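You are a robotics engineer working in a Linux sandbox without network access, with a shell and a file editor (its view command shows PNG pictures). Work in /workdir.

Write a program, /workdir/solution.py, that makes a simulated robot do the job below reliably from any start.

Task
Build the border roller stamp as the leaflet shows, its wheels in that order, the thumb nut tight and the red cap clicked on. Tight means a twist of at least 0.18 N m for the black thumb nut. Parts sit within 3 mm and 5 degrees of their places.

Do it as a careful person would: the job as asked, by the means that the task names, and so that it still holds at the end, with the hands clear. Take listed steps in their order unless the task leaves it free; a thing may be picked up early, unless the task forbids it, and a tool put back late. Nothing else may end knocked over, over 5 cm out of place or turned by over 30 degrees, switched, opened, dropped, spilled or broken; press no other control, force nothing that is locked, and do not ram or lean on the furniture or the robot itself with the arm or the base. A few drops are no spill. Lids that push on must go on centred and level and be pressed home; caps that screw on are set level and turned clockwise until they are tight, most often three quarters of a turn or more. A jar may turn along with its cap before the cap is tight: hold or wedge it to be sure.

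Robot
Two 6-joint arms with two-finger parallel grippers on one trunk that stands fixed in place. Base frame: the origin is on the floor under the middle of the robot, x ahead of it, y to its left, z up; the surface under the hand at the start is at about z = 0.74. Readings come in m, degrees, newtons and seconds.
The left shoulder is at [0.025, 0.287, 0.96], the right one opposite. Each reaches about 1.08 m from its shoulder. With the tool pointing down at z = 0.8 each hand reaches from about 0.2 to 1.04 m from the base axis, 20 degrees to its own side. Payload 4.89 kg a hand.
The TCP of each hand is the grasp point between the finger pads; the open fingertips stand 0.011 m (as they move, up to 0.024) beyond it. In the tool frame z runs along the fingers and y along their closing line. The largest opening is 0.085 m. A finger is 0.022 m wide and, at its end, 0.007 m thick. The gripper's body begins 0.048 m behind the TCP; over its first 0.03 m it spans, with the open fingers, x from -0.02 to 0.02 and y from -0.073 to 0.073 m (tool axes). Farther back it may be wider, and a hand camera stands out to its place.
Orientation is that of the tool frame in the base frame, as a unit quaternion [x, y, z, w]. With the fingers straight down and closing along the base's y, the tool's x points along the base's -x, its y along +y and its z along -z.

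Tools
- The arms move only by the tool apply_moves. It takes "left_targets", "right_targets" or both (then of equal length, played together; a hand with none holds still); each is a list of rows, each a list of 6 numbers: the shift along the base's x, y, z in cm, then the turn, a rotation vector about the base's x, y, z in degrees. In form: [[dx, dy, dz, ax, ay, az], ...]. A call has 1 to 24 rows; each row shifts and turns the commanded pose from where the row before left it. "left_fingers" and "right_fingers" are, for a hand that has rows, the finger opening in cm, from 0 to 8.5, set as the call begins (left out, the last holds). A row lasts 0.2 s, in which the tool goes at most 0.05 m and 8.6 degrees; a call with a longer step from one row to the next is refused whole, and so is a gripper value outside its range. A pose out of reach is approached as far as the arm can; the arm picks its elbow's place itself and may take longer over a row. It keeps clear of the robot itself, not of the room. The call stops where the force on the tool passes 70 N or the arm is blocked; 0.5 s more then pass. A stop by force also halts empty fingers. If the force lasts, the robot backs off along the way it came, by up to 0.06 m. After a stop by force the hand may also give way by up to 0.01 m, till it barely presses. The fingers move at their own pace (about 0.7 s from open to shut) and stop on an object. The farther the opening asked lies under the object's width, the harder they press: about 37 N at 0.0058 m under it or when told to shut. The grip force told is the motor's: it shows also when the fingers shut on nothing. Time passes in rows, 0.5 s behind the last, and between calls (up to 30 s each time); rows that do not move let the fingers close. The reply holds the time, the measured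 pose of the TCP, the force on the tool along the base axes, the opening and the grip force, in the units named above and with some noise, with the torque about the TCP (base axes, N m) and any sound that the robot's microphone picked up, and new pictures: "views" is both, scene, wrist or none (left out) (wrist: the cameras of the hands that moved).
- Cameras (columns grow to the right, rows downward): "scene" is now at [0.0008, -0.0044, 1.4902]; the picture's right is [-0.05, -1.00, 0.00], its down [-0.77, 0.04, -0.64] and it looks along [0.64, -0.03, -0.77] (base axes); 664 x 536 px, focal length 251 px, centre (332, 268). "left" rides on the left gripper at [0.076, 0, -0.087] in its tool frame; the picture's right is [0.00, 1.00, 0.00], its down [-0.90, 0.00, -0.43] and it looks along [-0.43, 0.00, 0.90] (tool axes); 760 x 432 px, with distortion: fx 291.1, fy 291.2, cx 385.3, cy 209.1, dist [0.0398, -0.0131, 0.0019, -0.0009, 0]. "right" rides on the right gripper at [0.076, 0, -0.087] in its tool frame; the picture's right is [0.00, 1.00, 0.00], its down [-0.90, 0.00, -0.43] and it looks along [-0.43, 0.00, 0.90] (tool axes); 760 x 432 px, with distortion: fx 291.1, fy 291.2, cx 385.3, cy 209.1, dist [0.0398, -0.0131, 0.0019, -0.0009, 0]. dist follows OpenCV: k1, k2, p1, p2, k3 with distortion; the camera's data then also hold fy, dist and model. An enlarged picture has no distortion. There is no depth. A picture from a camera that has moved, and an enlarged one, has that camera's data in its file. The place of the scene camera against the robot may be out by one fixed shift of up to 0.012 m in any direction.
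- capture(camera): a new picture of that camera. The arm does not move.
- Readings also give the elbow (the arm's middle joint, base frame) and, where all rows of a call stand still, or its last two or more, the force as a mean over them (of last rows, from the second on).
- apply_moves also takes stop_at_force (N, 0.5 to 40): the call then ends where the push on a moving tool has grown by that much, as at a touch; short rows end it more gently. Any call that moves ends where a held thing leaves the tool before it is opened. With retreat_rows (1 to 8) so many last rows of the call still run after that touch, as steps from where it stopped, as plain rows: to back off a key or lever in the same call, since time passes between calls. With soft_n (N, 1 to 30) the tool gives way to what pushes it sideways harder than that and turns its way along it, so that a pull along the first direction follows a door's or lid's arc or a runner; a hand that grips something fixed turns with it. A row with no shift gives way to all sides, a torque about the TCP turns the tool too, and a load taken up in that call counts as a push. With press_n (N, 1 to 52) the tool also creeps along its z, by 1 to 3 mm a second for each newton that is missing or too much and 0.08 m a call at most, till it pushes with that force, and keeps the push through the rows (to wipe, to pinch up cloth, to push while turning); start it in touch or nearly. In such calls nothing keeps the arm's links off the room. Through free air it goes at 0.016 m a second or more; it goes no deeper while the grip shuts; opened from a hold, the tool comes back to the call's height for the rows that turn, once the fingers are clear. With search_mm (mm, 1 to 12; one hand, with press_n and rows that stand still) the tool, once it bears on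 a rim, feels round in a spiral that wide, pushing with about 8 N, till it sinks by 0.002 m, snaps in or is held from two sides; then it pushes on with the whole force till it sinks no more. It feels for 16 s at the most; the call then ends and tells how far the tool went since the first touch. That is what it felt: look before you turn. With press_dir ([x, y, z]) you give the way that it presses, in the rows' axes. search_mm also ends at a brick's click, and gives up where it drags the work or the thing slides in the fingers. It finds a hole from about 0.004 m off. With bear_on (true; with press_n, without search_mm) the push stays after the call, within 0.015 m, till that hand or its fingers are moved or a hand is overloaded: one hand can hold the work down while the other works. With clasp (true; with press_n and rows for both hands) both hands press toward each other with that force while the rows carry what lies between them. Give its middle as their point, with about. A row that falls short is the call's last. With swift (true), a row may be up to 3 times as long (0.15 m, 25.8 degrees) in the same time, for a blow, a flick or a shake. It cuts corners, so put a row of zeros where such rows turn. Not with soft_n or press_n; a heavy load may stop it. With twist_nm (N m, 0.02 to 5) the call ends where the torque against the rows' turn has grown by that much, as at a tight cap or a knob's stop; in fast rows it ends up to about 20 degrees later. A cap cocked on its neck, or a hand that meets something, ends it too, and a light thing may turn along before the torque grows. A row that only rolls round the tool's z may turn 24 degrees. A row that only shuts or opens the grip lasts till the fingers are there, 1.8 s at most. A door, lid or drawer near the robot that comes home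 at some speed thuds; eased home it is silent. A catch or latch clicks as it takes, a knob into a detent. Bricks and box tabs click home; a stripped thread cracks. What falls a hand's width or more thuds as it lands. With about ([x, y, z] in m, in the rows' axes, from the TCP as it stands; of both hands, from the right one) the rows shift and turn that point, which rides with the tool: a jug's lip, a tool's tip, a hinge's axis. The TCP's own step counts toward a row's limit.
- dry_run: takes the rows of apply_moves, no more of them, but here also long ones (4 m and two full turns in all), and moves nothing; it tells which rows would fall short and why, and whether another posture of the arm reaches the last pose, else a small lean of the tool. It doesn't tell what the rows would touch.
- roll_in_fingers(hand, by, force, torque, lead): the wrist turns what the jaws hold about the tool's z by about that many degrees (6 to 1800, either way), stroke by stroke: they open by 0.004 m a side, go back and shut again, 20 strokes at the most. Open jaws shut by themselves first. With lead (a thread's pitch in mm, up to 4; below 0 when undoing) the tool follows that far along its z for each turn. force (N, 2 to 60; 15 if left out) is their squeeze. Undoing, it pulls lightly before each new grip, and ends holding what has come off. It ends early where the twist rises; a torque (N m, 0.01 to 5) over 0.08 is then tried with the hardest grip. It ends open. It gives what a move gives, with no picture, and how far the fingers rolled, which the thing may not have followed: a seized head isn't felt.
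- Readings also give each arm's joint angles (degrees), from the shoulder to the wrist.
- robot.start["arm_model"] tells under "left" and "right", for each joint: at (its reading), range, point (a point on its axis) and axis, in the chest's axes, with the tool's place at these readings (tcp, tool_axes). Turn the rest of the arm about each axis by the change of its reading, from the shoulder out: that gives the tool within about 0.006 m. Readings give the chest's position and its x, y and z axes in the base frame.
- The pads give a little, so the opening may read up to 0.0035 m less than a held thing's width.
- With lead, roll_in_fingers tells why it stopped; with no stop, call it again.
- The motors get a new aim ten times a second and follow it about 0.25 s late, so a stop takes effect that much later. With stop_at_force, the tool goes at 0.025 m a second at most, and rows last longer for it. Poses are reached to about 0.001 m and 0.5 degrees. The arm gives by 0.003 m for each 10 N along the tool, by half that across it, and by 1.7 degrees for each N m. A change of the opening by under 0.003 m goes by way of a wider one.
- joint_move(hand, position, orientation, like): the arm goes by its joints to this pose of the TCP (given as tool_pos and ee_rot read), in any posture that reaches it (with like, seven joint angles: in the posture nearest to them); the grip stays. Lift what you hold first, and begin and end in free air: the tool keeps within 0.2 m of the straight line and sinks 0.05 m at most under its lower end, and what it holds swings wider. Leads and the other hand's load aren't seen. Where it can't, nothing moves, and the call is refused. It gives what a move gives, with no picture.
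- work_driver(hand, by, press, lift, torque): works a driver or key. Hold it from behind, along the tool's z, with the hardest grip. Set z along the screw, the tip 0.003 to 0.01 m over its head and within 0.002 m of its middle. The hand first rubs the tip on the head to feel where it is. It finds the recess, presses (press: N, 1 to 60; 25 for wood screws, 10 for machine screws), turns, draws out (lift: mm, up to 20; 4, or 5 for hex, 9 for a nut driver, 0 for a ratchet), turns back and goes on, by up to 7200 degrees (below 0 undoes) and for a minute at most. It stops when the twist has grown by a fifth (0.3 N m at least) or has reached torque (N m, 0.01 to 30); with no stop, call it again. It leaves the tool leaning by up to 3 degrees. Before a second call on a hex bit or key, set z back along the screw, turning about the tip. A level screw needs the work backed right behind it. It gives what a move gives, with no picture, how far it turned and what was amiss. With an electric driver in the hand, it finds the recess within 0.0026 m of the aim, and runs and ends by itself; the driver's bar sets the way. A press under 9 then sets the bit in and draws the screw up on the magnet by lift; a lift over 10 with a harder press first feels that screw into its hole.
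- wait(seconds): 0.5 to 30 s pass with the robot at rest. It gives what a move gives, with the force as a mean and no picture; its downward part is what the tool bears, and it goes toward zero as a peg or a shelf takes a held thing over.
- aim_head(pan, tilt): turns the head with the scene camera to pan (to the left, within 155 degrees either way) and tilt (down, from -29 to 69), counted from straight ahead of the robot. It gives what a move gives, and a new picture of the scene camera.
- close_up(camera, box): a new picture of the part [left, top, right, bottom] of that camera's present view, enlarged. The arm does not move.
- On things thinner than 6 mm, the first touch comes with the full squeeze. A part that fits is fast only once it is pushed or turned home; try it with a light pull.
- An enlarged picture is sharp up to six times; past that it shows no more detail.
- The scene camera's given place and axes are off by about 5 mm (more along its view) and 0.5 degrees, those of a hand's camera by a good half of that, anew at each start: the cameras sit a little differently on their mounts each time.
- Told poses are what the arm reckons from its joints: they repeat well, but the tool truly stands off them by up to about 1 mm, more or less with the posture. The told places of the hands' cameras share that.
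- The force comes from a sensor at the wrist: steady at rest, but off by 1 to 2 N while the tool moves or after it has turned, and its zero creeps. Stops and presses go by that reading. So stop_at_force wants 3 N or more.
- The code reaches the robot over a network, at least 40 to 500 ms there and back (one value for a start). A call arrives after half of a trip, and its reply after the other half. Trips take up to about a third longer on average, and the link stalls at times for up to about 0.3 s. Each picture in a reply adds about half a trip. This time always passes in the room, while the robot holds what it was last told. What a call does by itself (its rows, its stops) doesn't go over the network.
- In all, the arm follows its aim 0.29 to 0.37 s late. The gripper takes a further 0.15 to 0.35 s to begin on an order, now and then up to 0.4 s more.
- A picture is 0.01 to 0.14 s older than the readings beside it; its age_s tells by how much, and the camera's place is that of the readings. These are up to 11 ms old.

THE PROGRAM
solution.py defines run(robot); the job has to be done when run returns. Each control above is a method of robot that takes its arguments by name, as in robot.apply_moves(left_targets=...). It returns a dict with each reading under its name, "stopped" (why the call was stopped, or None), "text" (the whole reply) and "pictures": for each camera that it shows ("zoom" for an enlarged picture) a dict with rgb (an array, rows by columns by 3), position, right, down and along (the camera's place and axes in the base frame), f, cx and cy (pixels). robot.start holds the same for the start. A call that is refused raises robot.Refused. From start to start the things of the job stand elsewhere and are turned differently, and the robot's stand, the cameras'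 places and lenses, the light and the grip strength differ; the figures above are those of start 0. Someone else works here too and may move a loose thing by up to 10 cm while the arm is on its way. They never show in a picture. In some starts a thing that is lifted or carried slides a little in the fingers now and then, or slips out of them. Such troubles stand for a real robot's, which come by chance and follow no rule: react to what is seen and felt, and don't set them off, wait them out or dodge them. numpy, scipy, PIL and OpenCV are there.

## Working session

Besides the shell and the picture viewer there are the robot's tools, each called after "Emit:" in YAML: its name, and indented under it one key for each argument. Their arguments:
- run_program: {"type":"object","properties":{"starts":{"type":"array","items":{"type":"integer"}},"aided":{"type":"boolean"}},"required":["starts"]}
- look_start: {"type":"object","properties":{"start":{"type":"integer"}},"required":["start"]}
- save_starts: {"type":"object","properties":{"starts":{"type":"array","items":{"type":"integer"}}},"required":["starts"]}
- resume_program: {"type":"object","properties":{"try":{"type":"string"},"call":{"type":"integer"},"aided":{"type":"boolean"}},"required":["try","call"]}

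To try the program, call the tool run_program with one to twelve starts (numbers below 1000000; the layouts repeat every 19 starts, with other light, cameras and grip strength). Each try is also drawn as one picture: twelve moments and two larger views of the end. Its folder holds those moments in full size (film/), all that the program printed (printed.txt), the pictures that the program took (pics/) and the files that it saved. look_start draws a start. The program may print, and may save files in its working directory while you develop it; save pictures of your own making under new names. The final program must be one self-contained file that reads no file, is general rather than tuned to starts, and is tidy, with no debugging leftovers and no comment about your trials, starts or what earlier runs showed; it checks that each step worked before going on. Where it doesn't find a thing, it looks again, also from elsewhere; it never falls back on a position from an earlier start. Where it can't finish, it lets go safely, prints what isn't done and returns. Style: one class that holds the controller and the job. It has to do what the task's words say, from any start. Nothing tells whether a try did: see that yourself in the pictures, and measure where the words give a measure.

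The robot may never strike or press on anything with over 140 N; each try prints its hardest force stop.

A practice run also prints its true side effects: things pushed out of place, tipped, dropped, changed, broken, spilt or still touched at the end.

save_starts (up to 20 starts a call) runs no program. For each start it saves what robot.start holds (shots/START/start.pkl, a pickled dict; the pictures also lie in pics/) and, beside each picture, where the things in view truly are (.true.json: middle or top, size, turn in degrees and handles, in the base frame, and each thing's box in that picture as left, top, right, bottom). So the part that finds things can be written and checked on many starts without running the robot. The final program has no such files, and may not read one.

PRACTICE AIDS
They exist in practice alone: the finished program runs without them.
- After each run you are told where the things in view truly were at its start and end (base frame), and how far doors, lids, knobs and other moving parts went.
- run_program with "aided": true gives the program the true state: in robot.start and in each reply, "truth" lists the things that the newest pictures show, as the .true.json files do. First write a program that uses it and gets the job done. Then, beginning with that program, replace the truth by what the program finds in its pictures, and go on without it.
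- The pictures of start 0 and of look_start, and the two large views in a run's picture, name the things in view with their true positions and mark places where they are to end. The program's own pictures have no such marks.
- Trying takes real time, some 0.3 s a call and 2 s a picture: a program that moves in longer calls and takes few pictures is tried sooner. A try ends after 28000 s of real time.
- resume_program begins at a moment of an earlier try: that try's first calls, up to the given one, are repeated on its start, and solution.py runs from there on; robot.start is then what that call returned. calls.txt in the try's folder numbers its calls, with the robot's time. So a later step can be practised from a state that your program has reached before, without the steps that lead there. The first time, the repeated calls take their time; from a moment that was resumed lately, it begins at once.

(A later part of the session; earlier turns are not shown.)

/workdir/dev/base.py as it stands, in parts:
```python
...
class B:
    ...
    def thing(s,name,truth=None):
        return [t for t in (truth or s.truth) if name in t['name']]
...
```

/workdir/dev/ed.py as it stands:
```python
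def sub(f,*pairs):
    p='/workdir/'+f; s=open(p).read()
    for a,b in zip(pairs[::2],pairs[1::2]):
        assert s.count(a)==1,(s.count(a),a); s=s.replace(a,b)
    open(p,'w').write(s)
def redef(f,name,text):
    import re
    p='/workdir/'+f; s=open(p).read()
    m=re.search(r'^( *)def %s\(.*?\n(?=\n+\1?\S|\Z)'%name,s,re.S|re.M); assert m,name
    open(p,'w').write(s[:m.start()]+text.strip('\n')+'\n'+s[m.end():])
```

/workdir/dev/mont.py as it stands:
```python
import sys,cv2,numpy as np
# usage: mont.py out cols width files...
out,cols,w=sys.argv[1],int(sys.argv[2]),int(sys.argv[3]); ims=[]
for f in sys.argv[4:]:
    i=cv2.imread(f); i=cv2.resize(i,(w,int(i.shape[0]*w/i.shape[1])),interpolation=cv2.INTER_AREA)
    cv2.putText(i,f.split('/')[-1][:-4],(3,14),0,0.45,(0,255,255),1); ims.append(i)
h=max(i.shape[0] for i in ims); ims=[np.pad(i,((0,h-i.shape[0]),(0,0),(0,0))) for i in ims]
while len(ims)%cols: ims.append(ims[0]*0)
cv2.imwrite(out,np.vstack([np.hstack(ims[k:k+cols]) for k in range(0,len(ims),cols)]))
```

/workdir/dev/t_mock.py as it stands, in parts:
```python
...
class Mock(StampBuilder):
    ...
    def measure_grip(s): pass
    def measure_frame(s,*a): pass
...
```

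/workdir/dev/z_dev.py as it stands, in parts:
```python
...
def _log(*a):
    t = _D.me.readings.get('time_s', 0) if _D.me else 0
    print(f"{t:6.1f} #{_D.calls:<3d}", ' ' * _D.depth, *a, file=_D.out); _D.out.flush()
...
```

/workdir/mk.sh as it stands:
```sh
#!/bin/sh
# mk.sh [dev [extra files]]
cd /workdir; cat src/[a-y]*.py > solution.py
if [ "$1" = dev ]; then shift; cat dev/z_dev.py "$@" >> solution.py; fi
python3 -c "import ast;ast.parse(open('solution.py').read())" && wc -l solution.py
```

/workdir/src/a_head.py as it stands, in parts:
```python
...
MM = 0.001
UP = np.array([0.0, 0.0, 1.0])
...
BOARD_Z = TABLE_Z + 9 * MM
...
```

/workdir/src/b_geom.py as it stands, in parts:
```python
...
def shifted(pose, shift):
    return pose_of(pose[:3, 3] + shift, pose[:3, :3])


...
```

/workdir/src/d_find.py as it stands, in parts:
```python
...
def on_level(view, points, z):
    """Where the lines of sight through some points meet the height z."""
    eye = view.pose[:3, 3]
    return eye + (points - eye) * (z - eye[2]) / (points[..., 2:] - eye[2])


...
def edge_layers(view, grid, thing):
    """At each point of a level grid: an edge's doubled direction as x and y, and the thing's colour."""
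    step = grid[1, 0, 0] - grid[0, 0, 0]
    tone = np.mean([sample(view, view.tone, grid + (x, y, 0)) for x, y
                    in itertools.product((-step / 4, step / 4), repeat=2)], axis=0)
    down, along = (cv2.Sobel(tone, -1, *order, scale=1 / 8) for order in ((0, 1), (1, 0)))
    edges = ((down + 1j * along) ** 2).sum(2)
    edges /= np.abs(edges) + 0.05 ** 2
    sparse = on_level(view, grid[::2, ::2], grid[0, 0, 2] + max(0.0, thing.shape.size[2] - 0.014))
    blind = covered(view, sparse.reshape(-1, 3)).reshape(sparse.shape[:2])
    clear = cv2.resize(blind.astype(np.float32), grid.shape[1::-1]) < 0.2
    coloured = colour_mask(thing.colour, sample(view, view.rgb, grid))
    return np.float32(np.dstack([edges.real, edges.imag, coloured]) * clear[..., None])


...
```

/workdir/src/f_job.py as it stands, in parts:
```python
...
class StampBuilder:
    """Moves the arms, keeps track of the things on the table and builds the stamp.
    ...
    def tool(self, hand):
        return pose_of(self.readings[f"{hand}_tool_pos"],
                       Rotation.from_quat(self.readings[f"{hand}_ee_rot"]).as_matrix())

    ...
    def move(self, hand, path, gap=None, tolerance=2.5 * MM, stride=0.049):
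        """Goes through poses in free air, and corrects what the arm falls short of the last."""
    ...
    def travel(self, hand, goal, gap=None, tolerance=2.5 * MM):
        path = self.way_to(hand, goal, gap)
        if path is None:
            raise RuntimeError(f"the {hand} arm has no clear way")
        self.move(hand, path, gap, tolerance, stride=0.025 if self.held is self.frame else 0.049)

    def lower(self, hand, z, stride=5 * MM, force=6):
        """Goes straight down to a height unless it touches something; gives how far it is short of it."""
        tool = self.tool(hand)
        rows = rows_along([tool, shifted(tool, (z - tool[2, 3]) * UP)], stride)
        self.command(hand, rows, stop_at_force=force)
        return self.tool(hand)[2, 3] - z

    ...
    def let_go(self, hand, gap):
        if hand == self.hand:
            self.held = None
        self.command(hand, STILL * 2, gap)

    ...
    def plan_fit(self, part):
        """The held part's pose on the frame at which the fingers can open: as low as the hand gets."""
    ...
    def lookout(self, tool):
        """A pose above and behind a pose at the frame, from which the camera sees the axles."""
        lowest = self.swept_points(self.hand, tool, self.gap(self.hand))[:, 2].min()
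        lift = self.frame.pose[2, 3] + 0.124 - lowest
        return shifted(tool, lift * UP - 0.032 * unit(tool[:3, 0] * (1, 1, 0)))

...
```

View /tmp/m.jpg

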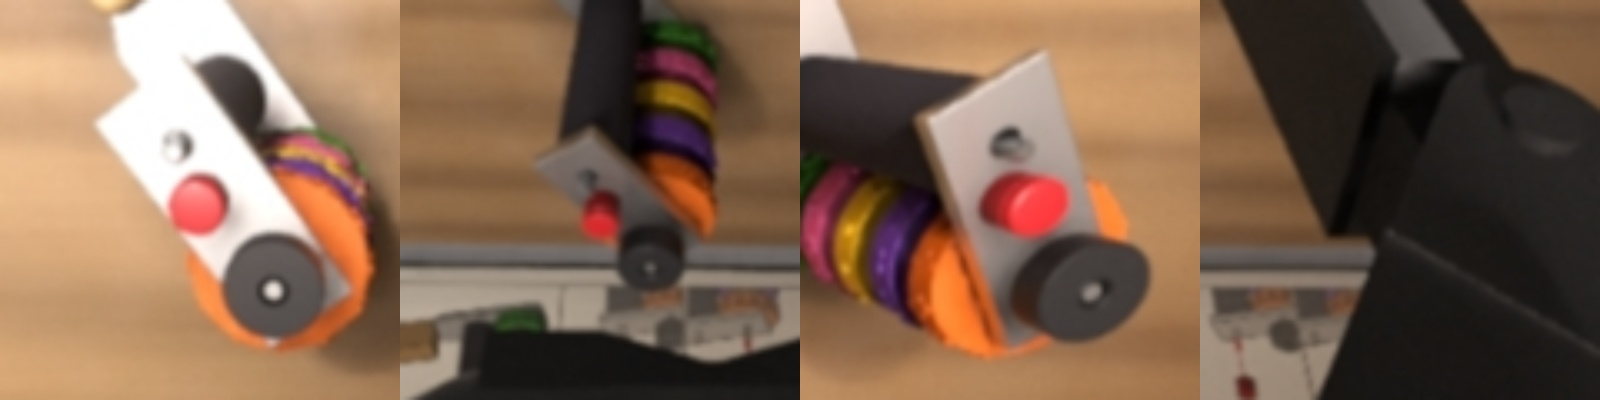

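```bash
cd /workdir; cat > /tmp/e.py <<'E'
import sys; sys.path.insert(0,'dev')
from ed import *
sub('src/d_find.py','''    sparse = on_level(view, grid[::2, ::2], grid[0, 0, 2] + max(0.0, thing.shape.size[2] - 0.014))
''','''    level = grid[0, 0, 2]
    lift = max(thing.shape.size[2] - 0.014, np.clip(level - BOARD_Z, 0.0, 0.011))
    sparse = on_level(view, grid[::2, ::2], level + lift)
''')
E
python3 /tmp/e.py; python3 /tmp/t1.py | tail -9; cat dev/x_drop.py; cat dev/t_mock.py | head -90; tail -8 /tmp/s0.txt; pgrep -fa t_mock
```

```text
scene [652.56  62.92 851.17]
s/583_left.png [0.74 0.1  1.  ] (array([656.05,  61.29, 850.7 ]), np.float64(31.02109658938207)) 0.9
s/585_left.png [0.46 0.11 1.  ] False 0.8
s/587_left.png [0.74 0.31 1.  ] False 0.9
s/589_left.png [0.46 0.31 1.  ] False 0.5
/592_right.png [ 0.74 -0.14  1.  ] False 0.9
/594_right.png [ 0.46 -0.14  1.  ] False 0.5
/596_right.png [ 0.74 -0.35  1.  ] False 0.6
/598_right.png [ 0.46 -0.35  1.  ] False 0.5

_run = StampBuilder.run
def _x(s):
    f = [t for t in _D.truth if 'stamp frame' in t['name']][0]['centre'][:2]
    lay = [k for k, p in enumerate([(.635, .137), (.64, -.086), (.664, -.037), (.584, -.101), (.678, -.032)]) if np.hypot(*np.subtract(f, p)) < .004]
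    if not lay: return _run(s)
    global _LIMIT; _LIMIT = 40
    k = lay[0]; s.prepare()
    def upset(th, lean, low, near):
        s.pick(th); s.rise(s.hand); h = s.hand
        xy = carry(s.frame.pose, (0.11, 0.012, 0))[:2] if near else (0.66, 0.2 * SIDE[h])
        tool = pose_of((*xy, 0.9), turn(UP, 180 + 40 * SIDE[h]) @ turn((0, 1, 0), lean) @ FINGERS_DOWN)
        tool = shifted(tool, (BOARD_Z + (0.025 if low else 0.115) - s.swept_points(h, tool, .05)[:, 2].min()) * UP)
        s.travel(h, tool); s.let_go(h, th.width + .02); th.pose = None; s.command(h, STILL * 8)
        t = _true(th, tool[:3, 3]); _log('X dropped', th.name, t['centre'], t['tilt'])
    def right(th):
        s.pick(th); s.plan_fit(th); s.rise(s.hand); s.measure_grip(); s.set_down(); t = _true(th, middle_of(th)); _log('X righted', th.name, t['centre'], t['tilt'], s.failures)
    for kind, lean, low, near in [('roller', 30 * (k < 3), k < 2, 0), ('cap', 50, k % 2, 0), ('nut', 50, k % 2, 0), ('bridge', 0, 0, 1), ('cap', 10, 0, k % 2), ('spacer', 10, 0, 1), ('wheel', 0, 0, 1)]:
        th = next(t for t in s.loose if t.kind == kind)
        try: s.keep_trying(functools.partial(upset, th, lean, low, near), th); s.keep_trying(functools.partial(right, th), th)
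        except RuntimeError as e: _log('X FAILED', kind, e); print('X FAILED', kind); s.loose.remove(th)
    s.withdraw()
StampBuilder.run = _x
_seek = StampBuilder.seek
def _s(s, th):
    try: _seek(s, th)
    except RuntimeError:
        if _LIMIT == 40: s.failures = 9
        raise
StampBuilder.seek = _s
from lib import *
import lib, copy
def layout(seed, b):
    rng=np.random.default_rng(seed); U=rng.uniform
    b.board=pose_of((U(.65,.77),U(-.07,.05),.74),turn(UP,U(-2,2)))
    b.leaflet=resting_pose(shape_of('leaflet'),b.board[:3,:3]@turn(UP,-90)@turn((1,0,0),60),carry(b.board,(U(.245,.275),U(-.05,.05),0)))
    for level,c in enumerate(WHEEL_COLOURS): b.loose+=[b.new_thing('wheel',c,level),b.new_thing('spacer','grey',level)]
    b.loose[-1:]=itertools.starmap(b.new_thing,(("roller","black"),("bridge","grey"),("nut","black"),("cap","red")))
    b.loose[-3].pose=b.board@pose_of((.07,-.215,.017),turn(UP,-90))
    for th in [b.frame]+b.loose:
        while th.pose is None:
            xy=b.board[:2,3]+((U(-.22,.12),U(-.3,.3)) if th is b.frame else (U(-.32,.33),U(-.46,.46)))
            if not .4<np.hypot(*xy)<1.04 or xy[0]<.34: continue
            tilt=90*(th.kind in('nut','cap','roller') and U()<SIDEP); tilt*=1+(seed>=100 and seed%2 and th.kind!='roller'); R=turn(UP,U(0,360))@turn((0,1,0),tilt)
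            p=resting_pose(th.shape,R,b.spot_under(xy)); pts=carry(p,th.shape.points); o=b.off_board(pts)
            if o.min()<0 and pts[:,2].min()<.745:
                if th.kind in('wheel','spacer'):
                    e=np.array([b.off_board(np.r_[xy+d,0])-b.off_board(np.r_[xy,0]) for d in np.eye(2)*1e-4]+[0]); R=turn(np.cross(UP,e),17 if th.kind=='wheel' else 45)
                    p=resting_pose(th.shape,R,b.spot_under(xy))
                elif th is b.frame: p=shifted(p,.009*UP)
                else: continue
            pts=carry(p,th.shape.points)
            if min(clearance(with_z(pts[:,:2],z),posed(b.lying())+[(b.board,SOLIDS['board'][1:])]) for z in(.743,.752,.76))<GAP: continue
            l=pts-b.leaflet[:3,3]
            if ((abs(l[:,1])<.21+.025)&(l[:,0]>-.075-.025)).any(): continue
            th.pose=p
    for th in [b.frame]+b.loose: th.true=th.pose
class Mock(StampBuilder):
    def command(s,hand,rows,gap=None,**k):
        r=s.readings; t=s.tool(hand)
        if gap is not None:
            r[hand+'_finger_gap']=min(gap,.085); r[hand+'_grip_force']=0
            if gap==0: r[hand+'_finger_gap']=(s.target if hand==s.hand else s.frame).width; r[hand+'_grip_force']=30
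        for i,row in enumerate(np.array(rows,float)):
            if not row.any(): continue
            t=pose_of(t[:3,3]+row[:3]/100,cv2.Rodrigues(np.radians(row[3:]))[0]@t[:3,:3])
            if i%3==0:
                if not reaching(s.arms[hand],t): s.note.add(f'unreachable {hand} {t[:3,3]} {t[:3,2]}')
                if clearance(s.swept_points(hand,t,s.gap(hand)),[(s.leaflet,SOLIDS['round the leaflet']),(s.board,SOLIDS['walls'])]+posed(x for x in s.lying(s.target) if x is not s.frame))<-.001: s.note.add('COLLISION '+s.target.name)
        put(s,hand,t)
    def locate(s,th):
        s.target=th; s.hover_over(th); th.pose=th.true
        v=s.lenses[s.hand]; v.told=v.pose=s.tool(s.hand)@s.mounts[s.hand]; c=covered(s.aimed_at(th,v,s.hand),carry(th.pose,th.shape.points)).mean()
        if c>.3: s.note.add(f'{th.name} covered {c:.1f}')
    def look_at(s,th,*a):
        v=s.lenses[s.hand]; v.told=v.pose=s.tool(s.hand)@s.mounts[s.hand]; c=covered(s.aimed_at(th,v,s.hand),carry(th.pose,th.shape.points)).mean()
        if c>.5: s.note.add(f'{th.name} covered2 {c:.1f}')
    def refresh(s,*a): return True
    def measure_grip(s): pass
    def measure_frame(s,*a): pass
    def survey(s):
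        s.park(s.hand)
        for th in [s.frame]+s.loose:
            if th is not s.held and not th.on_frame: th.pose=th.true
    def set_down(s):
        th=s.held; g=s.grip; super().set_down(); t=tilt_of(th.pose); drop=((s.tool(s.hand)@inverse(g))-th.pose)[2,3]
        if t<45: th.pose=resting_pose(th.shape,levelled(th.pose,th.shape.middle)[:3,:3],s.spot_under(middle_of(th)))
        th.true=th.pose; s.ev.append(f'{th.kind[:3]}↓{t:.0f}°{drop/MM:.0f}')
    def height_over_seat(s,part,e):
        s.rise(s.hand); s.snapped=True; above=s.frame.pose@pose_of(part.seat)
        for tool in sorted([s.lookout(above@pose_of(rotation=turn(UP,y)@FINGERS_DOWN)) for y in range(0,360,90)],key=lambda t:spin_between(s.tool(s.hand),t))[:3]:
            p=s.way_to(s.hand,tool)
            if p: s.move(s.hand,p); return 0
        raise RuntimeError('no look')
    def run_nut_down(s,*a): s.tight=True
lib.fit=lambda sh,p,*a,**k:(p,1.0)
SIDEP=.3; GAP=.015
def make(seed):
    class R: Refused=ZeroDivisionError; start=pickle.load(open('/workdir/shots/0/start.pkl','rb'))
    b=Mock(R); b.note=set(); b.ev=[]; layout(seed,b); b.target=b.frame
    for h in HANDS: put(b,h,b.parked(h))
    return b
def play(b):
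    lib.print=lambda t: 'anew' in t or b.ev.append(t[18:-1])
    b.keep_trying(b.prepare_frame,b.frame)
    for part in list(b.loose): b.keep_trying(functools.partial(b.install,part),part)
if __name__=='__main__':
  for seed in range(*map(int,sys.argv[1:3])) if len(sys.argv)==3 else map(int,sys.argv[1].split(',')):
    b=make(seed); t0=time.time()
    try: play(b); res='ok'
    except RuntimeError as e: res=f'FAIL {e} @{(b.target.true[:3,3]*1000).round()} tilt {tilt_of(b.target.true):.0f}'; pickle.dump({k:v for k,v in vars(b).items() if k not in('robot','lenses')},open(f'/tmp/mock{seed}.pkl','wb'))
    print(seed,'%.0fs'%(time.time()-t0),res,'|',', '.join(f'{e}'+(f' x{b.ev.count(e)}' if b.ev.count(e)>1 else '') for e in dict.fromkeys(b.ev)),b.note or '',flush=True)
157 37s ok | nut↓90°7, nut↓10°1 
158 41s ok | fra↓0°-0, rol↓0°0 
159 73s ok | fra↓0°0, nut↓0°0 
160 53s ok | fra↓0°0, spa↓0°0, nut↓10°1 
161 40s ok | fra↓0°0, cap↓90°13, cap↓20°4, cap↓0°-0 
162 51s ok | fra↓0°0, nut↓0°-0 
163 54s ok | fra↓0°0, rol↓0°-0 
164 58s ok | fra↓0°0, rol↓0°0 
```

```bash
cd /workdir; cat > dev/x_top.py <<'E'

_slide = StampBuilder.slide_on; _done = set()
def _sl(s, part):
    k = int(s.board[0, 3] * 1e5) % 2
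    key = (part.kind, round(part.seat[2] / MM))
    where = {('spacer', 33 + 36 * k): (-0.0175 * k, 0.0175 * (1 - k)), ('nut', 93): (0.02, 0), ('cap', 93): (0.025, 0.004 * k)}.get(key)
    if where is None or key in _done: return _slide(s, part)
    hand, place = s.hand, s.plan_fit(part)
    s.travel(hand, s.lookout(s.frame.pose @ place @ s.grip)); s.measure_grip(); s.measure_frame(); _done.add(key)
    place[:2, 3] = where; goal = s.frame.pose @ place @ s.grip
    s.move(hand, [shifted(goal, (s.tool(hand)[2, 3] - goal[2, 3]) * UP)], tolerance=0.7 * MM); s.lower(hand, goal[2, 3] + MM, force=4)
    s.let_go(hand, part.width + 0.01); part.on_frame = True; _log('X left on top', part.name, where)
    raise RuntimeError('X left on top')
StampBuilder.slide_on = _sl
E
./mk.sh dev dev/x_top.py; awk 'length>110' src/*.py; (cd dev; nohup timeout 2400 python3 t_mock.py 165 185 > /tmp/s1.txt 2>&1 &)
```

```text
1848 solution.py
```

Emit:
run_program:
  starts: [17,60,61,63,65,68]
  aided: true

```text
start 17: the program ran to its end; ended at 1108 s after 511 calls; force stops 0; side effects: none; picture: runs/017_start17/film.png
truly, at the start (base frame, m): roller stamp frame middle [0.624, 0.041, 0.802], turned -139.0 degrees; green stamp wheel middle [0.664, 0.304, 0.754], turned 164.0 degrees; white spacer ring middle [0.496, -0.28, 0.75], turned -100.0 degrees; pink stamp wheel middle [0.795, 0.239, 0.754], turned -77.0 degrees; white spacer ring middle [0.613, -0.277, 0.753], turned 7.0 degrees; yellow stamp wheel middle [0.649, 0.385, 0.745], turned 53.0 degrees; white spacer ring middle [0.49, -0.212, 0.751], turned -87.0 degrees; purple stamp wheel middle [0.376, 0.015, 0.745], turned -56.0 degrees; white spacer ring middle [0.61, -0.149, 0.753], turned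 89.0 degrees; orange stamp wheel middle [0.444, -0.08, 0.745], turned -50.0 degrees; black ink roller middle [0.806, 0.316, 0.79], turned 157.0 degrees; steel bridge plate middle [0.73, -0.23, 0.759], turned -90.0 degrees; black thumb nut middle [0.674, 0.166, 0.756], turned -1.0 degrees; red axle cap middle [0.534, -0.065, 0.754], turned -47.0 degrees; roller stamp leaflet middle [0.94, -0.047, 0.873], turned -91.0 degrees; roller project board middle [0.66, -0.015, 0.748], turned -90.0 degrees
truly, at the end (base frame, m): roller stamp frame middle [0.624, 0.04, 0.802], turned -139.0 degrees; green stamp wheel middle [0.685, 0.094, 0.759], turned -154.0 degrees; pink stamp wheel middle [0.685, 0.094, 0.777], turned -65.0 degrees; yellow stamp wheel middle [0.685, 0.094, 0.794], turned 139.0 degrees; purple stamp wheel middle [0.685, 0.094, 0.812], turned -39.0 degrees; orange stamp wheel middle [0.685, 0.094, 0.83], turned -53.0 degrees; black ink roller middle [0.655, 0.068, 0.795], turned -162.0 degrees; steel bridge plate middle [0.67, 0.08, 0.84], turned -139.0 degrees; black thumb nut middle [0.685, 0.094, 0.849], turned 29.0 degrees; red axle cap middle [0.655, 0.068, 0.848], turned 32.0 degrees
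Trying again: X left on top.
Trying again: the spacer is not on its axle.
Trying again: the spacer must be gripped anew.
Trying again: the purple wheel slipped out of the fingers.
Trying again: X left on top.
Trying again: the nut is not on its axle.
Trying again: X left on top.
Trying again: the red cap is not on its axle.
The stamp is built and the thumb nut is tight. The cap clicked on.

start 60: the program ran to its end; ended at 1197 s after 519 calls; force stops 0; side effects: none; picture: runs/017_start60/film.png
truly, at the start (base frame, m): roller stamp frame middle [0.624, 0.073, 0.802], turned -81.0 degrees; green stamp wheel middle [0.447, 0.244, 0.753], turned -15.0 degrees; white spacer ring middle [0.57, -0.086, 0.753], turned -136.0 degrees; pink stamp wheel middle [0.52, -0.007, 0.754], turned -61.0 degrees; white spacer ring middle [0.446, -0.051, 0.75], turned -97.0 degrees; yellow stamp wheel middle [0.583, 0.463, 0.745], turned 160.0 degrees; white spacer ring middle [0.468, 0.114, 0.753], turned 172.0 degrees; purple stamp wheel middle [0.548, 0.338, 0.754], turned -130.0 degrees; white spacer ring middle [0.456, -0.092, 0.753], turned -110.0 degrees; orange stamp wheel middle [0.52, 0.221, 0.754], turned 8.0 degrees; black ink roller middle [0.745, 0.163, 0.79], turned 125.0 degrees; steel bridge plate middle [0.68, -0.13, 0.759], turned -90.0 degrees; black thumb nut middle [0.615, -0.199, 0.756], turned 161.0 degrees; red axle cap middle [0.522, -0.229, 0.754], turned 61.0 degrees; roller project board middle [0.61, 0.085, 0.748], turned -90.0 degrees; roller stamp leaflet middle [0.884, 0.034, 0.873], turned -91.0 degrees
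truly, at the end (base frame, m): roller stamp frame middle [0.624, 0.071, 0.802], turned -90.0 degrees; green stamp wheel middle [0.624, 0.153, 0.759], turned 80.0 degrees; pink stamp wheel middle [0.624, 0.153, 0.777], turned -76.0 degrees; yellow stamp wheel middle [0.624, 0.153, 0.794], turned 144.0 degrees; purple stamp wheel middle [0.624, 0.153, 0.812], turned -128.0 degrees; orange stamp wheel middle [0.624, 0.153, 0.83], turned -78.0 degrees; black ink roller middle [0.624, 0.113, 0.795], turned 125.0 degrees; steel bridge plate middle [0.624, 0.133, 0.84], turned -90.0 degrees; black thumb nut middle [0.624, 0.153, 0.849], turned 1.0 degrees; red axle cap middle [0.624, 0.113, 0.848], turned -32.0 degrees
Trying again: the green wheel slipped out of the fingers.
Trying again: the green wheel must be gripped anew.
Trying again: X left on top.
Trying again: the spacer is not on its axle.
Trying again: X left on top.
Trying again: the nut is not on its axle.
Trying again: X left on top.
Trying again: the red cap is not on its axle.
The stamp is built and the thumb nut is tight. The cap clicked on.

start 61: the program ran to its end; ended at 1051 s after 444 calls; force stops 0; side effects: none; picture: runs/017_start61/film.png
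truly, at the start (base frame, m): roller stamp frame middle [0.64, -0.087, 0.802], turned -90.0 degrees; green stamp wheel middle [0.709, -0.049, 0.754], turned -69.0 degrees; white spacer ring middle [0.529, -0.106, 0.753], turned 156.0 degrees; pink stamp wheel middle [0.531, 0.139, 0.754], turned -66.0 degrees; white spacer ring middle [0.744, -0.112, 0.753], turned 93.0 degrees; yellow stamp wheel middle [0.679, 0.12, 0.754], turned -165.0 degrees; white spacer ring middle [0.636, 0.047, 0.753], turned -20.0 degrees; purple stamp wheel middle [0.536, -0.013, 0.754], turned -54.0 degrees; white spacer ring middle [0.771, -0.207, 0.753], turned 20.0 degrees; orange stamp wheel middle [0.608, 0.335, 0.745], turned 162.0 degrees; black ink roller middle [0.815, 0.317, 0.781], turned 102.0 degrees; steel bridge plate middle [0.73, -0.28, 0.759], turned -90.0 degrees; black thumb nut middle [0.785, -0.325, 0.756], turned -86.0 degrees; roller project board middle [0.66, -0.065, 0.748], turned -90.0 degrees; roller stamp leaflet middle [0.935, -0.065, 0.873], turned -90.0 degrees
truly, at the end (base frame, m): roller stamp frame middle [0.638, -0.09, 0.802], turned -91.0 degrees; green stamp wheel middle [0.639, -0.008, 0.759], turned -99.0 degrees; pink stamp wheel middle [0.639, -0.009, 0.777], turned 23.0 degrees; yellow stamp wheel middle [0.64, -0.009, 0.794], turned -76.0 degrees; purple stamp wheel middle [0.639, -0.009, 0.812], turned -55.0 degrees; orange stamp wheel middle [0.639, -0.009, 0.83], turned -110.0 degrees; black ink roller middle [0.639, -0.049, 0.795], turned 100.0 degrees; steel bridge plate middle [0.639, -0.028, 0.84], turned -91.0 degrees; black thumb nut middle [0.639, -0.009, 0.849], turned -147.0 degrees; red axle cap middle [0.639, -0.049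, 0.848], turned 131.0 degrees
Trying again: the spacer has moved.
Trying again: X left on top.
Trying again: the nut is not on its axle.
Trying again: X left on top.
Trying again: the red cap is not on its axle.
The stamp is built and the thumb nut is tight. The cap clicked on.

start 63: the program ran to its end; ended at 1104 s after 510 calls; force stops 0; side effects: none; picture: runs/017_start63/film.png
truly, at the start (base frame, m): roller stamp frame middle [0.664, -0.037, 0.802], turned 46.0 degrees; green stamp wheel middle [0.747, 0.291, 0.754], turned -117.0 degrees; white spacer ring middle [0.527, -0.167, 0.744], turned 108.0 degrees; pink stamp wheel middle [0.895, 0.0, 0.754], turned 72.0 degrees; white spacer ring middle [0.769, -0.306, 0.753], turned -103.0 degrees; yellow stamp wheel middle [0.769, 0.212, 0.754], turned -76.0 degrees; white spacer ring middle [0.91, -0.243, 0.753], turned 41.0 degrees; purple stamp wheel middle [0.937, 0.269, 0.75], turned -92.0 degrees; white spacer ring middle [0.625, -0.167, 0.753], turned -120.0 degrees; orange stamp wheel middle [0.596, 0.142, 0.753], turned -90.0 degrees; black ink roller middle [0.822, 0.105, 0.79], turned 18.0 degrees; steel bridge plate middle [0.83, -0.23, 0.759], turned -90.0 degrees; black thumb nut middle [0.845, -0.311, 0.756], turned 112.0 degrees; roller project board middle [0.76, -0.015, 0.748], turned -90.0 degrees
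truly, at the end (base frame, m): roller stamp frame middle [0.679, -0.017, 0.802], turned 61.0 degrees; green stamp wheel middle [0.64, -0.089, 0.759], turned -55.0 degrees; pink stamp wheel middle [0.64, -0.088, 0.777], turned 118.0 degrees; yellow stamp wheel middle [0.64, -0.088, 0.794], turned -15.0 degrees; purple stamp wheel middle [0.64, -0.089, 0.812], turned -170.0 degrees; orange stamp wheel middle [0.64, -0.088, 0.83], turned -30.0 degrees; black ink roller middle [0.659, -0.053, 0.795], turned 19.0 degrees; steel bridge plate middle [0.649, -0.071, 0.84], turned -119.0 degrees; black thumb nut middle [0.64, -0.088, 0.849], turned 44.0 degrees; red axle cap middle [0.659, -0.053, 0.848], turned 19.0 degrees
Trying again: X left on top.
Trying again: the spacer is not on its axle.
Trying again: X left on top.
Trying again: the nut is not on its axle.
Trying again: the red cap must be gripped anew.
Trying again: X left on top.
Trying again: the red cap is not on its axle.
The stamp is built and the thumb nut is tight. The cap clicked on.

start 65: the program ran to its end; ended at 1140 s after 467 calls; force stops 0; side effects: none; picture: runs/017_start65/film.png
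truly, at the start (base frame, m): roller stamp frame middle [0.628, 0.039, 0.802], turned 94.0 degrees; green stamp wheel middle [0.803, 0.105, 0.754], turned 33.0 degrees; white spacer ring middle [0.568, -0.295, 0.753], turned 177.0 degrees; pink stamp wheel middle [0.649, -0.147, 0.754], turned 96.0 degrees; white spacer ring middle [0.541, 0.024, 0.749], turned -179.0 degrees; yellow stamp wheel middle [0.47, 0.235, 0.745], turned -144.0 degrees; white spacer ring middle [0.497, -0.228, 0.744], turned 116.0 degrees; purple stamp wheel middle [0.601, 0.309, 0.754], turned -73.0 degrees; white spacer ring middle [0.5, -0.003, 0.744], turned 86.0 degrees; orange stamp wheel middle [0.807, 0.009, 0.754], turned 69.0 degrees; black ink roller middle [0.742, -0.058, 0.79], turned 70.0 degrees; steel bridge plate middle [0.78, -0.23, 0.759], turned -90.0 degrees; black thumb nut middle [0.983, 0.236, 0.747], turned -31.0 degrees; red axle cap middle [0.735, 0.078, 0.754], turned 7.0 degrees; roller project board middle [0.71, -0.015, 0.748], turned -90.0 degrees
truly, at the end (base frame, m): roller stamp frame middle [0.631, 0.024, 0.802], turned 90.0 degrees; green stamp wheel middle [0.632, -0.058, 0.759], turned -56.0 degrees; pink stamp wheel middle [0.632, -0.057, 0.777], turned 125.0 degrees; yellow stamp wheel middle [0.632, -0.057, 0.794], turned 126.0 degrees; purple stamp wheel middle [0.632, -0.057, 0.812], turned -159.0 degrees; orange stamp wheel middle [0.632, -0.057, 0.83], turned 72.0 degrees; black ink roller middle [0.632, -0.017, 0.795], turned 72.0 degrees; steel bridge plate middle [0.632, -0.037, 0.84], turned -89.0 degrees; black thumb nut middle [0.632, -0.057, 0.849], turned 169.0 degrees; red axle cap middle [0.632, -0.017, 0.848], turned -79.0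 degrees
Trying again: the nut must be gripped anew.
Trying again: X left on top.
Trying again: the nut is not on its axle.
Trying again: X left on top.
Trying again: the red cap is not on its axle.
The stamp is built and the thumb nut is tight. The cap clicked on.

start 68: the program ran to its end; ended at 1106 s after 438 calls; force stops 0; side effects: none; picture: runs/017_start68/film.png
truly, at the start (base frame, m): roller stamp frame middle [0.629, 0.032, 0.802], turned -23.0 degrees; green stamp wheel middle [0.626, 0.357, 0.754], turned -170.0 degrees; white spacer ring middle [0.654, -0.105, 0.753], turned 11.0 degrees; pink stamp wheel middle [0.517, 0.167, 0.754], turned -168.0 degrees; white spacer ring middle [0.648, -0.27, 0.753], turned 27.0 degrees; yellow stamp wheel middle [0.773, 0.34, 0.753], turned -111.0 degrees; white spacer ring middle [0.745, -0.206, 0.753], turned -137.0 degrees; purple stamp wheel middle [0.508, 0.377, 0.754], turned 37.0 degrees; white spacer ring middle [0.69, -0.253, 0.753], turned -88.0 degrees; orange stamp wheel middle [0.73, 0.159, 0.754], turned -77.0 degrees; black ink roller middle [0.656, 0.178, 0.79], turned 165.0 degrees; steel bridge plate middle [0.673, -0.178, 0.759], turned -91.0 degrees; black thumb nut middle [0.463, 0.046, 0.756], turned 112.0 degrees; red axle cap middle [0.482, -0.062, 0.754], turned -1.0 degrees; roller project board middle [0.606, 0.037, 0.748], turned -91.0 degrees; roller stamp leaflet middle [0.887, 0.067, 0.873], turned -91.0 degrees
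truly, at the end (base frame, m): roller stamp frame middle [0.632, 0.031, 0.802], turned -26.0 degrees; green stamp wheel middle [0.559, 0.067, 0.759], turned 162.0 degrees; pink stamp wheel middle [0.559, 0.067, 0.777], turned 166.0 degrees; yellow stamp wheel middle [0.559, 0.067, 0.794], turned -133.0 degrees; purple stamp wheel middle [0.559, 0.067, 0.812], turned 12.0 degrees; orange stamp wheel middle [0.559, 0.067, 0.83], turned -73.0 degrees; black ink roller middle [0.595, 0.05, 0.795], turned 169.0 degrees; steel bridge plate middle [0.577, 0.059, 0.84], turned -27.0 degrees; black thumb nut middle [0.559, 0.067, 0.849], turned 111.0 degrees; red axle cap middle [0.595, 0.05, 0.848], turned 8.0 degrees
Trying again: X left on top.
Trying again: the spacer is not on its axle.
Trying again: X left on top.
Trying again: the nut is not on its axle.
Trying again: X left on top.
Trying again: the red cap is not on its axle.
The stamp is built and the thumb nut is tight. The cap clicked on.
```

```bash
cd /workdir; cat /tmp/s1.txt; for d in runs/017_start*; do echo == $d $(tail -1 $d/dev.txt); grep -cE "SEARCH" $d/dev.txt; grep -E " turn " $d/dev.txt | sed -E 's/^ *[0-9.]+ #[0-9]+ +//; s/fy .* lean/lean/; s/ HF.*//; s/\{.*\}//; s/lean [0-9.]+ F \[[^]]*\] T \[[^,]*,[^,]*, ([^]]*)\]/Tz \1/' | sed -n '1p;7,$p' | tr '\n' '|' | sed 's/turn //g; s/  */ /g'; echo; grep -E "crack|pop|blocked" $d/dev.txt | cut -c1-150; done; ls runs/017_start60/pics | head -8; python3 dev/mont.py /tmp/m.jpg 2 900 $(ls runs/017_start60/pics/*zoom.png | head -1) $(ls runs/017_start65/pics/*zoom.png | head -1)
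```

```text
165 111s ok | fra↓0°-0, rol↓90°-0, rol↓0°0, nut↓90°7, nut↓10°1 
166 143s ok | cap↓20°1 
167 116s ok |  
168 147s ok | fra↓0°-0, nut↓20°2, cap↓90°0, cap↓20°4 {'red cap covered 0.3'}
169 184s ok | fra↓0°0, nut↓0°-0 
170 106s ok | fra↓0°0, nut↓10°1 
171 47s ok | cap↓90°13, cap↓20°4 
172 36s ok | rol↓0°-0, nut↓10°1 
173 35s ok | rol↓0°-0 
174 125s ok | fra↓0°-0, nut↓10°1 
175 36s ok | cap↓90°13, cap↓20°4 
176 39s ok | spa↓0°0, nut↓10°1 
177 37s ok | fra↓0°-0 
178 52s ok | fra↓0°0, nut↓10°1 
179 47s ok | nut↓90°7, nut↓10°1, cap↓90°13, cap↓20°4, cap↓0°-0 
180 228s ok | fra↓0°-0 x8, fra↓0°0 x2, frame finds no good place x3, nut↓10°1 
181 41s ok | fra↓0°-0 
182 38s ok |  
183 69s ok | fra↓0°0, spa↓0°12, nut↓90°7, nut↓10°1 
184 64s ok | spa↓0°0, rol↓90°-0, rol↓0°0, cap↓90°0, cap↓20°4 
== runs/017_start17 1107.8 #511 cpu 337 real 3029
1
-320 rel 244 Tz -0.22 g 7.8|-72 rel 14 Tz -0.02 g 21.3|-320 rel 189 Tz 0.04 g 9.8|-72 rel 189 Tz -0.11 g 20.5|-22 rel 189 Tz 0.19 g 20.5|-30 rel 188 Tz -0.15 g 20.9|-22 rel 187 Tz 0.18 g 21.1|-284 rel 177 Tz 0.08 g 20.6|-284 rel 173 Tz 0.08 g 21.0|-284 rel 171 Tz 0.14 g 20.8|-284 rel 170 Tz 0.13 g 21.3|-284 rel 169 Tz 0.08 g 20.8|-284 rel 168 Tz 0.15 g 20.4|
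== runs/017_start60 1196.6 #519 cpu 348 real 3147
7
-320 rel 188 Tz 0.05 g 11.2|-320 rel 315 Tz 0.05 g 14.9|-72 rel 243 Tz 0.03 g 31.4|-320 rel 119 Tz 0.19 g 13.6|-72 rel 118 Tz -0.24 g 30.8|-22 rel 113 Tz 0.15 g 31.0|-30 rel 112 Tz -0.33 g 30.4|-22 rel 111 Tz 0.24 g 30.8|-284 rel 100 Tz 0.42 g 30.7|-284 rel 94 Tz 0.37 g 30.4|-284 rel 91 Tz 0.42 g 30.6|
== runs/017_start61 1050.4 #444 cpu 286 real 2653
1
-320 rel 28 Tz 0.21 g 8.0|-320 rel 335 Tz 0.21 g 9.5|-72 rel 331 Tz -0.14 g 28.0|-22 rel 321 Tz 0.3 g 27.9|-30 rel 320 Tz -0.18 g 28.2|-22 rel 320 Tz 0.29 g 27.8|-284 rel 310 Tz 0.29 g 27.8|-284 rel 306 Tz 0.32 g 27.8|-284 rel 304 Tz 0.21 g 28.0|
== runs/017_start63 1103.5 #510 cpu 318 real 3059
2
-320 rel 64 Tz 0.01 g 8.9|-320 rel 10 Tz 0.06 g 10.6|-72 rel 9 Tz -0.16 g 23.9|-22 rel 1 Tz 0.16 g 24.1|-30 rel 0 Tz -0.19 g 24.3|-22 rel 0 Tz 0.18 g 24.2|-284 rel 353 Tz 0.07 g 23.7|-284 rel 349 Tz 0.14 g 23.4|-284 rel 347 Tz 0.12 g 24.2|-284 rel 345 Tz 0.05 g 24.3|-284 rel 344 Tz 0.21 g 23.6|-284 rel 343 Tz 0.09 g 24.0|
== runs/017_start65 1139.4 #467 cpu 320 real 3268
4
-320 rel 163 Tz 0.07 g 5.5|-320 rel 110 Tz 0.15 g 7.5|-72 rel 103 Tz -0.13 g 23.5|-22 rel 100 Tz 0.21 g 23.5|-30 rel 99 Tz -0.13 g 23.6|-22 rel 96 Tz 0.11 g 24.2|-284 rel 88 Tz 0.27 g 23.8|-284 rel 85 Tz 0.26 g 23.4|-284 rel 83 Tz 0.28 g 23.6|-284 rel 81 Tz 0.26 g 24.4|-284 rel 80 Tz 0.18 g 23.6|-284 rel 78 Tz 0.29 g 23.2|
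== runs/017_start68 1105.7 #438 cpu 263 real 2460
1
-320 rel 220 Tz 0.14 g 14.7|-320 rel 155 Tz 0.21 g 22.1|-72 rel 152 Tz -0.19 g 42.7|-22 rel 138 Tz 0.28 g 43.0|-30 rel 138 Tz -0.31 g 42.9|-22 rel 138 Tz 0.34 g 42.6|
000_left.json
000_left.png
000_right.json
000_right.png
000_scene.json
000_scene.png
004_scene.json
004_scene.png
```

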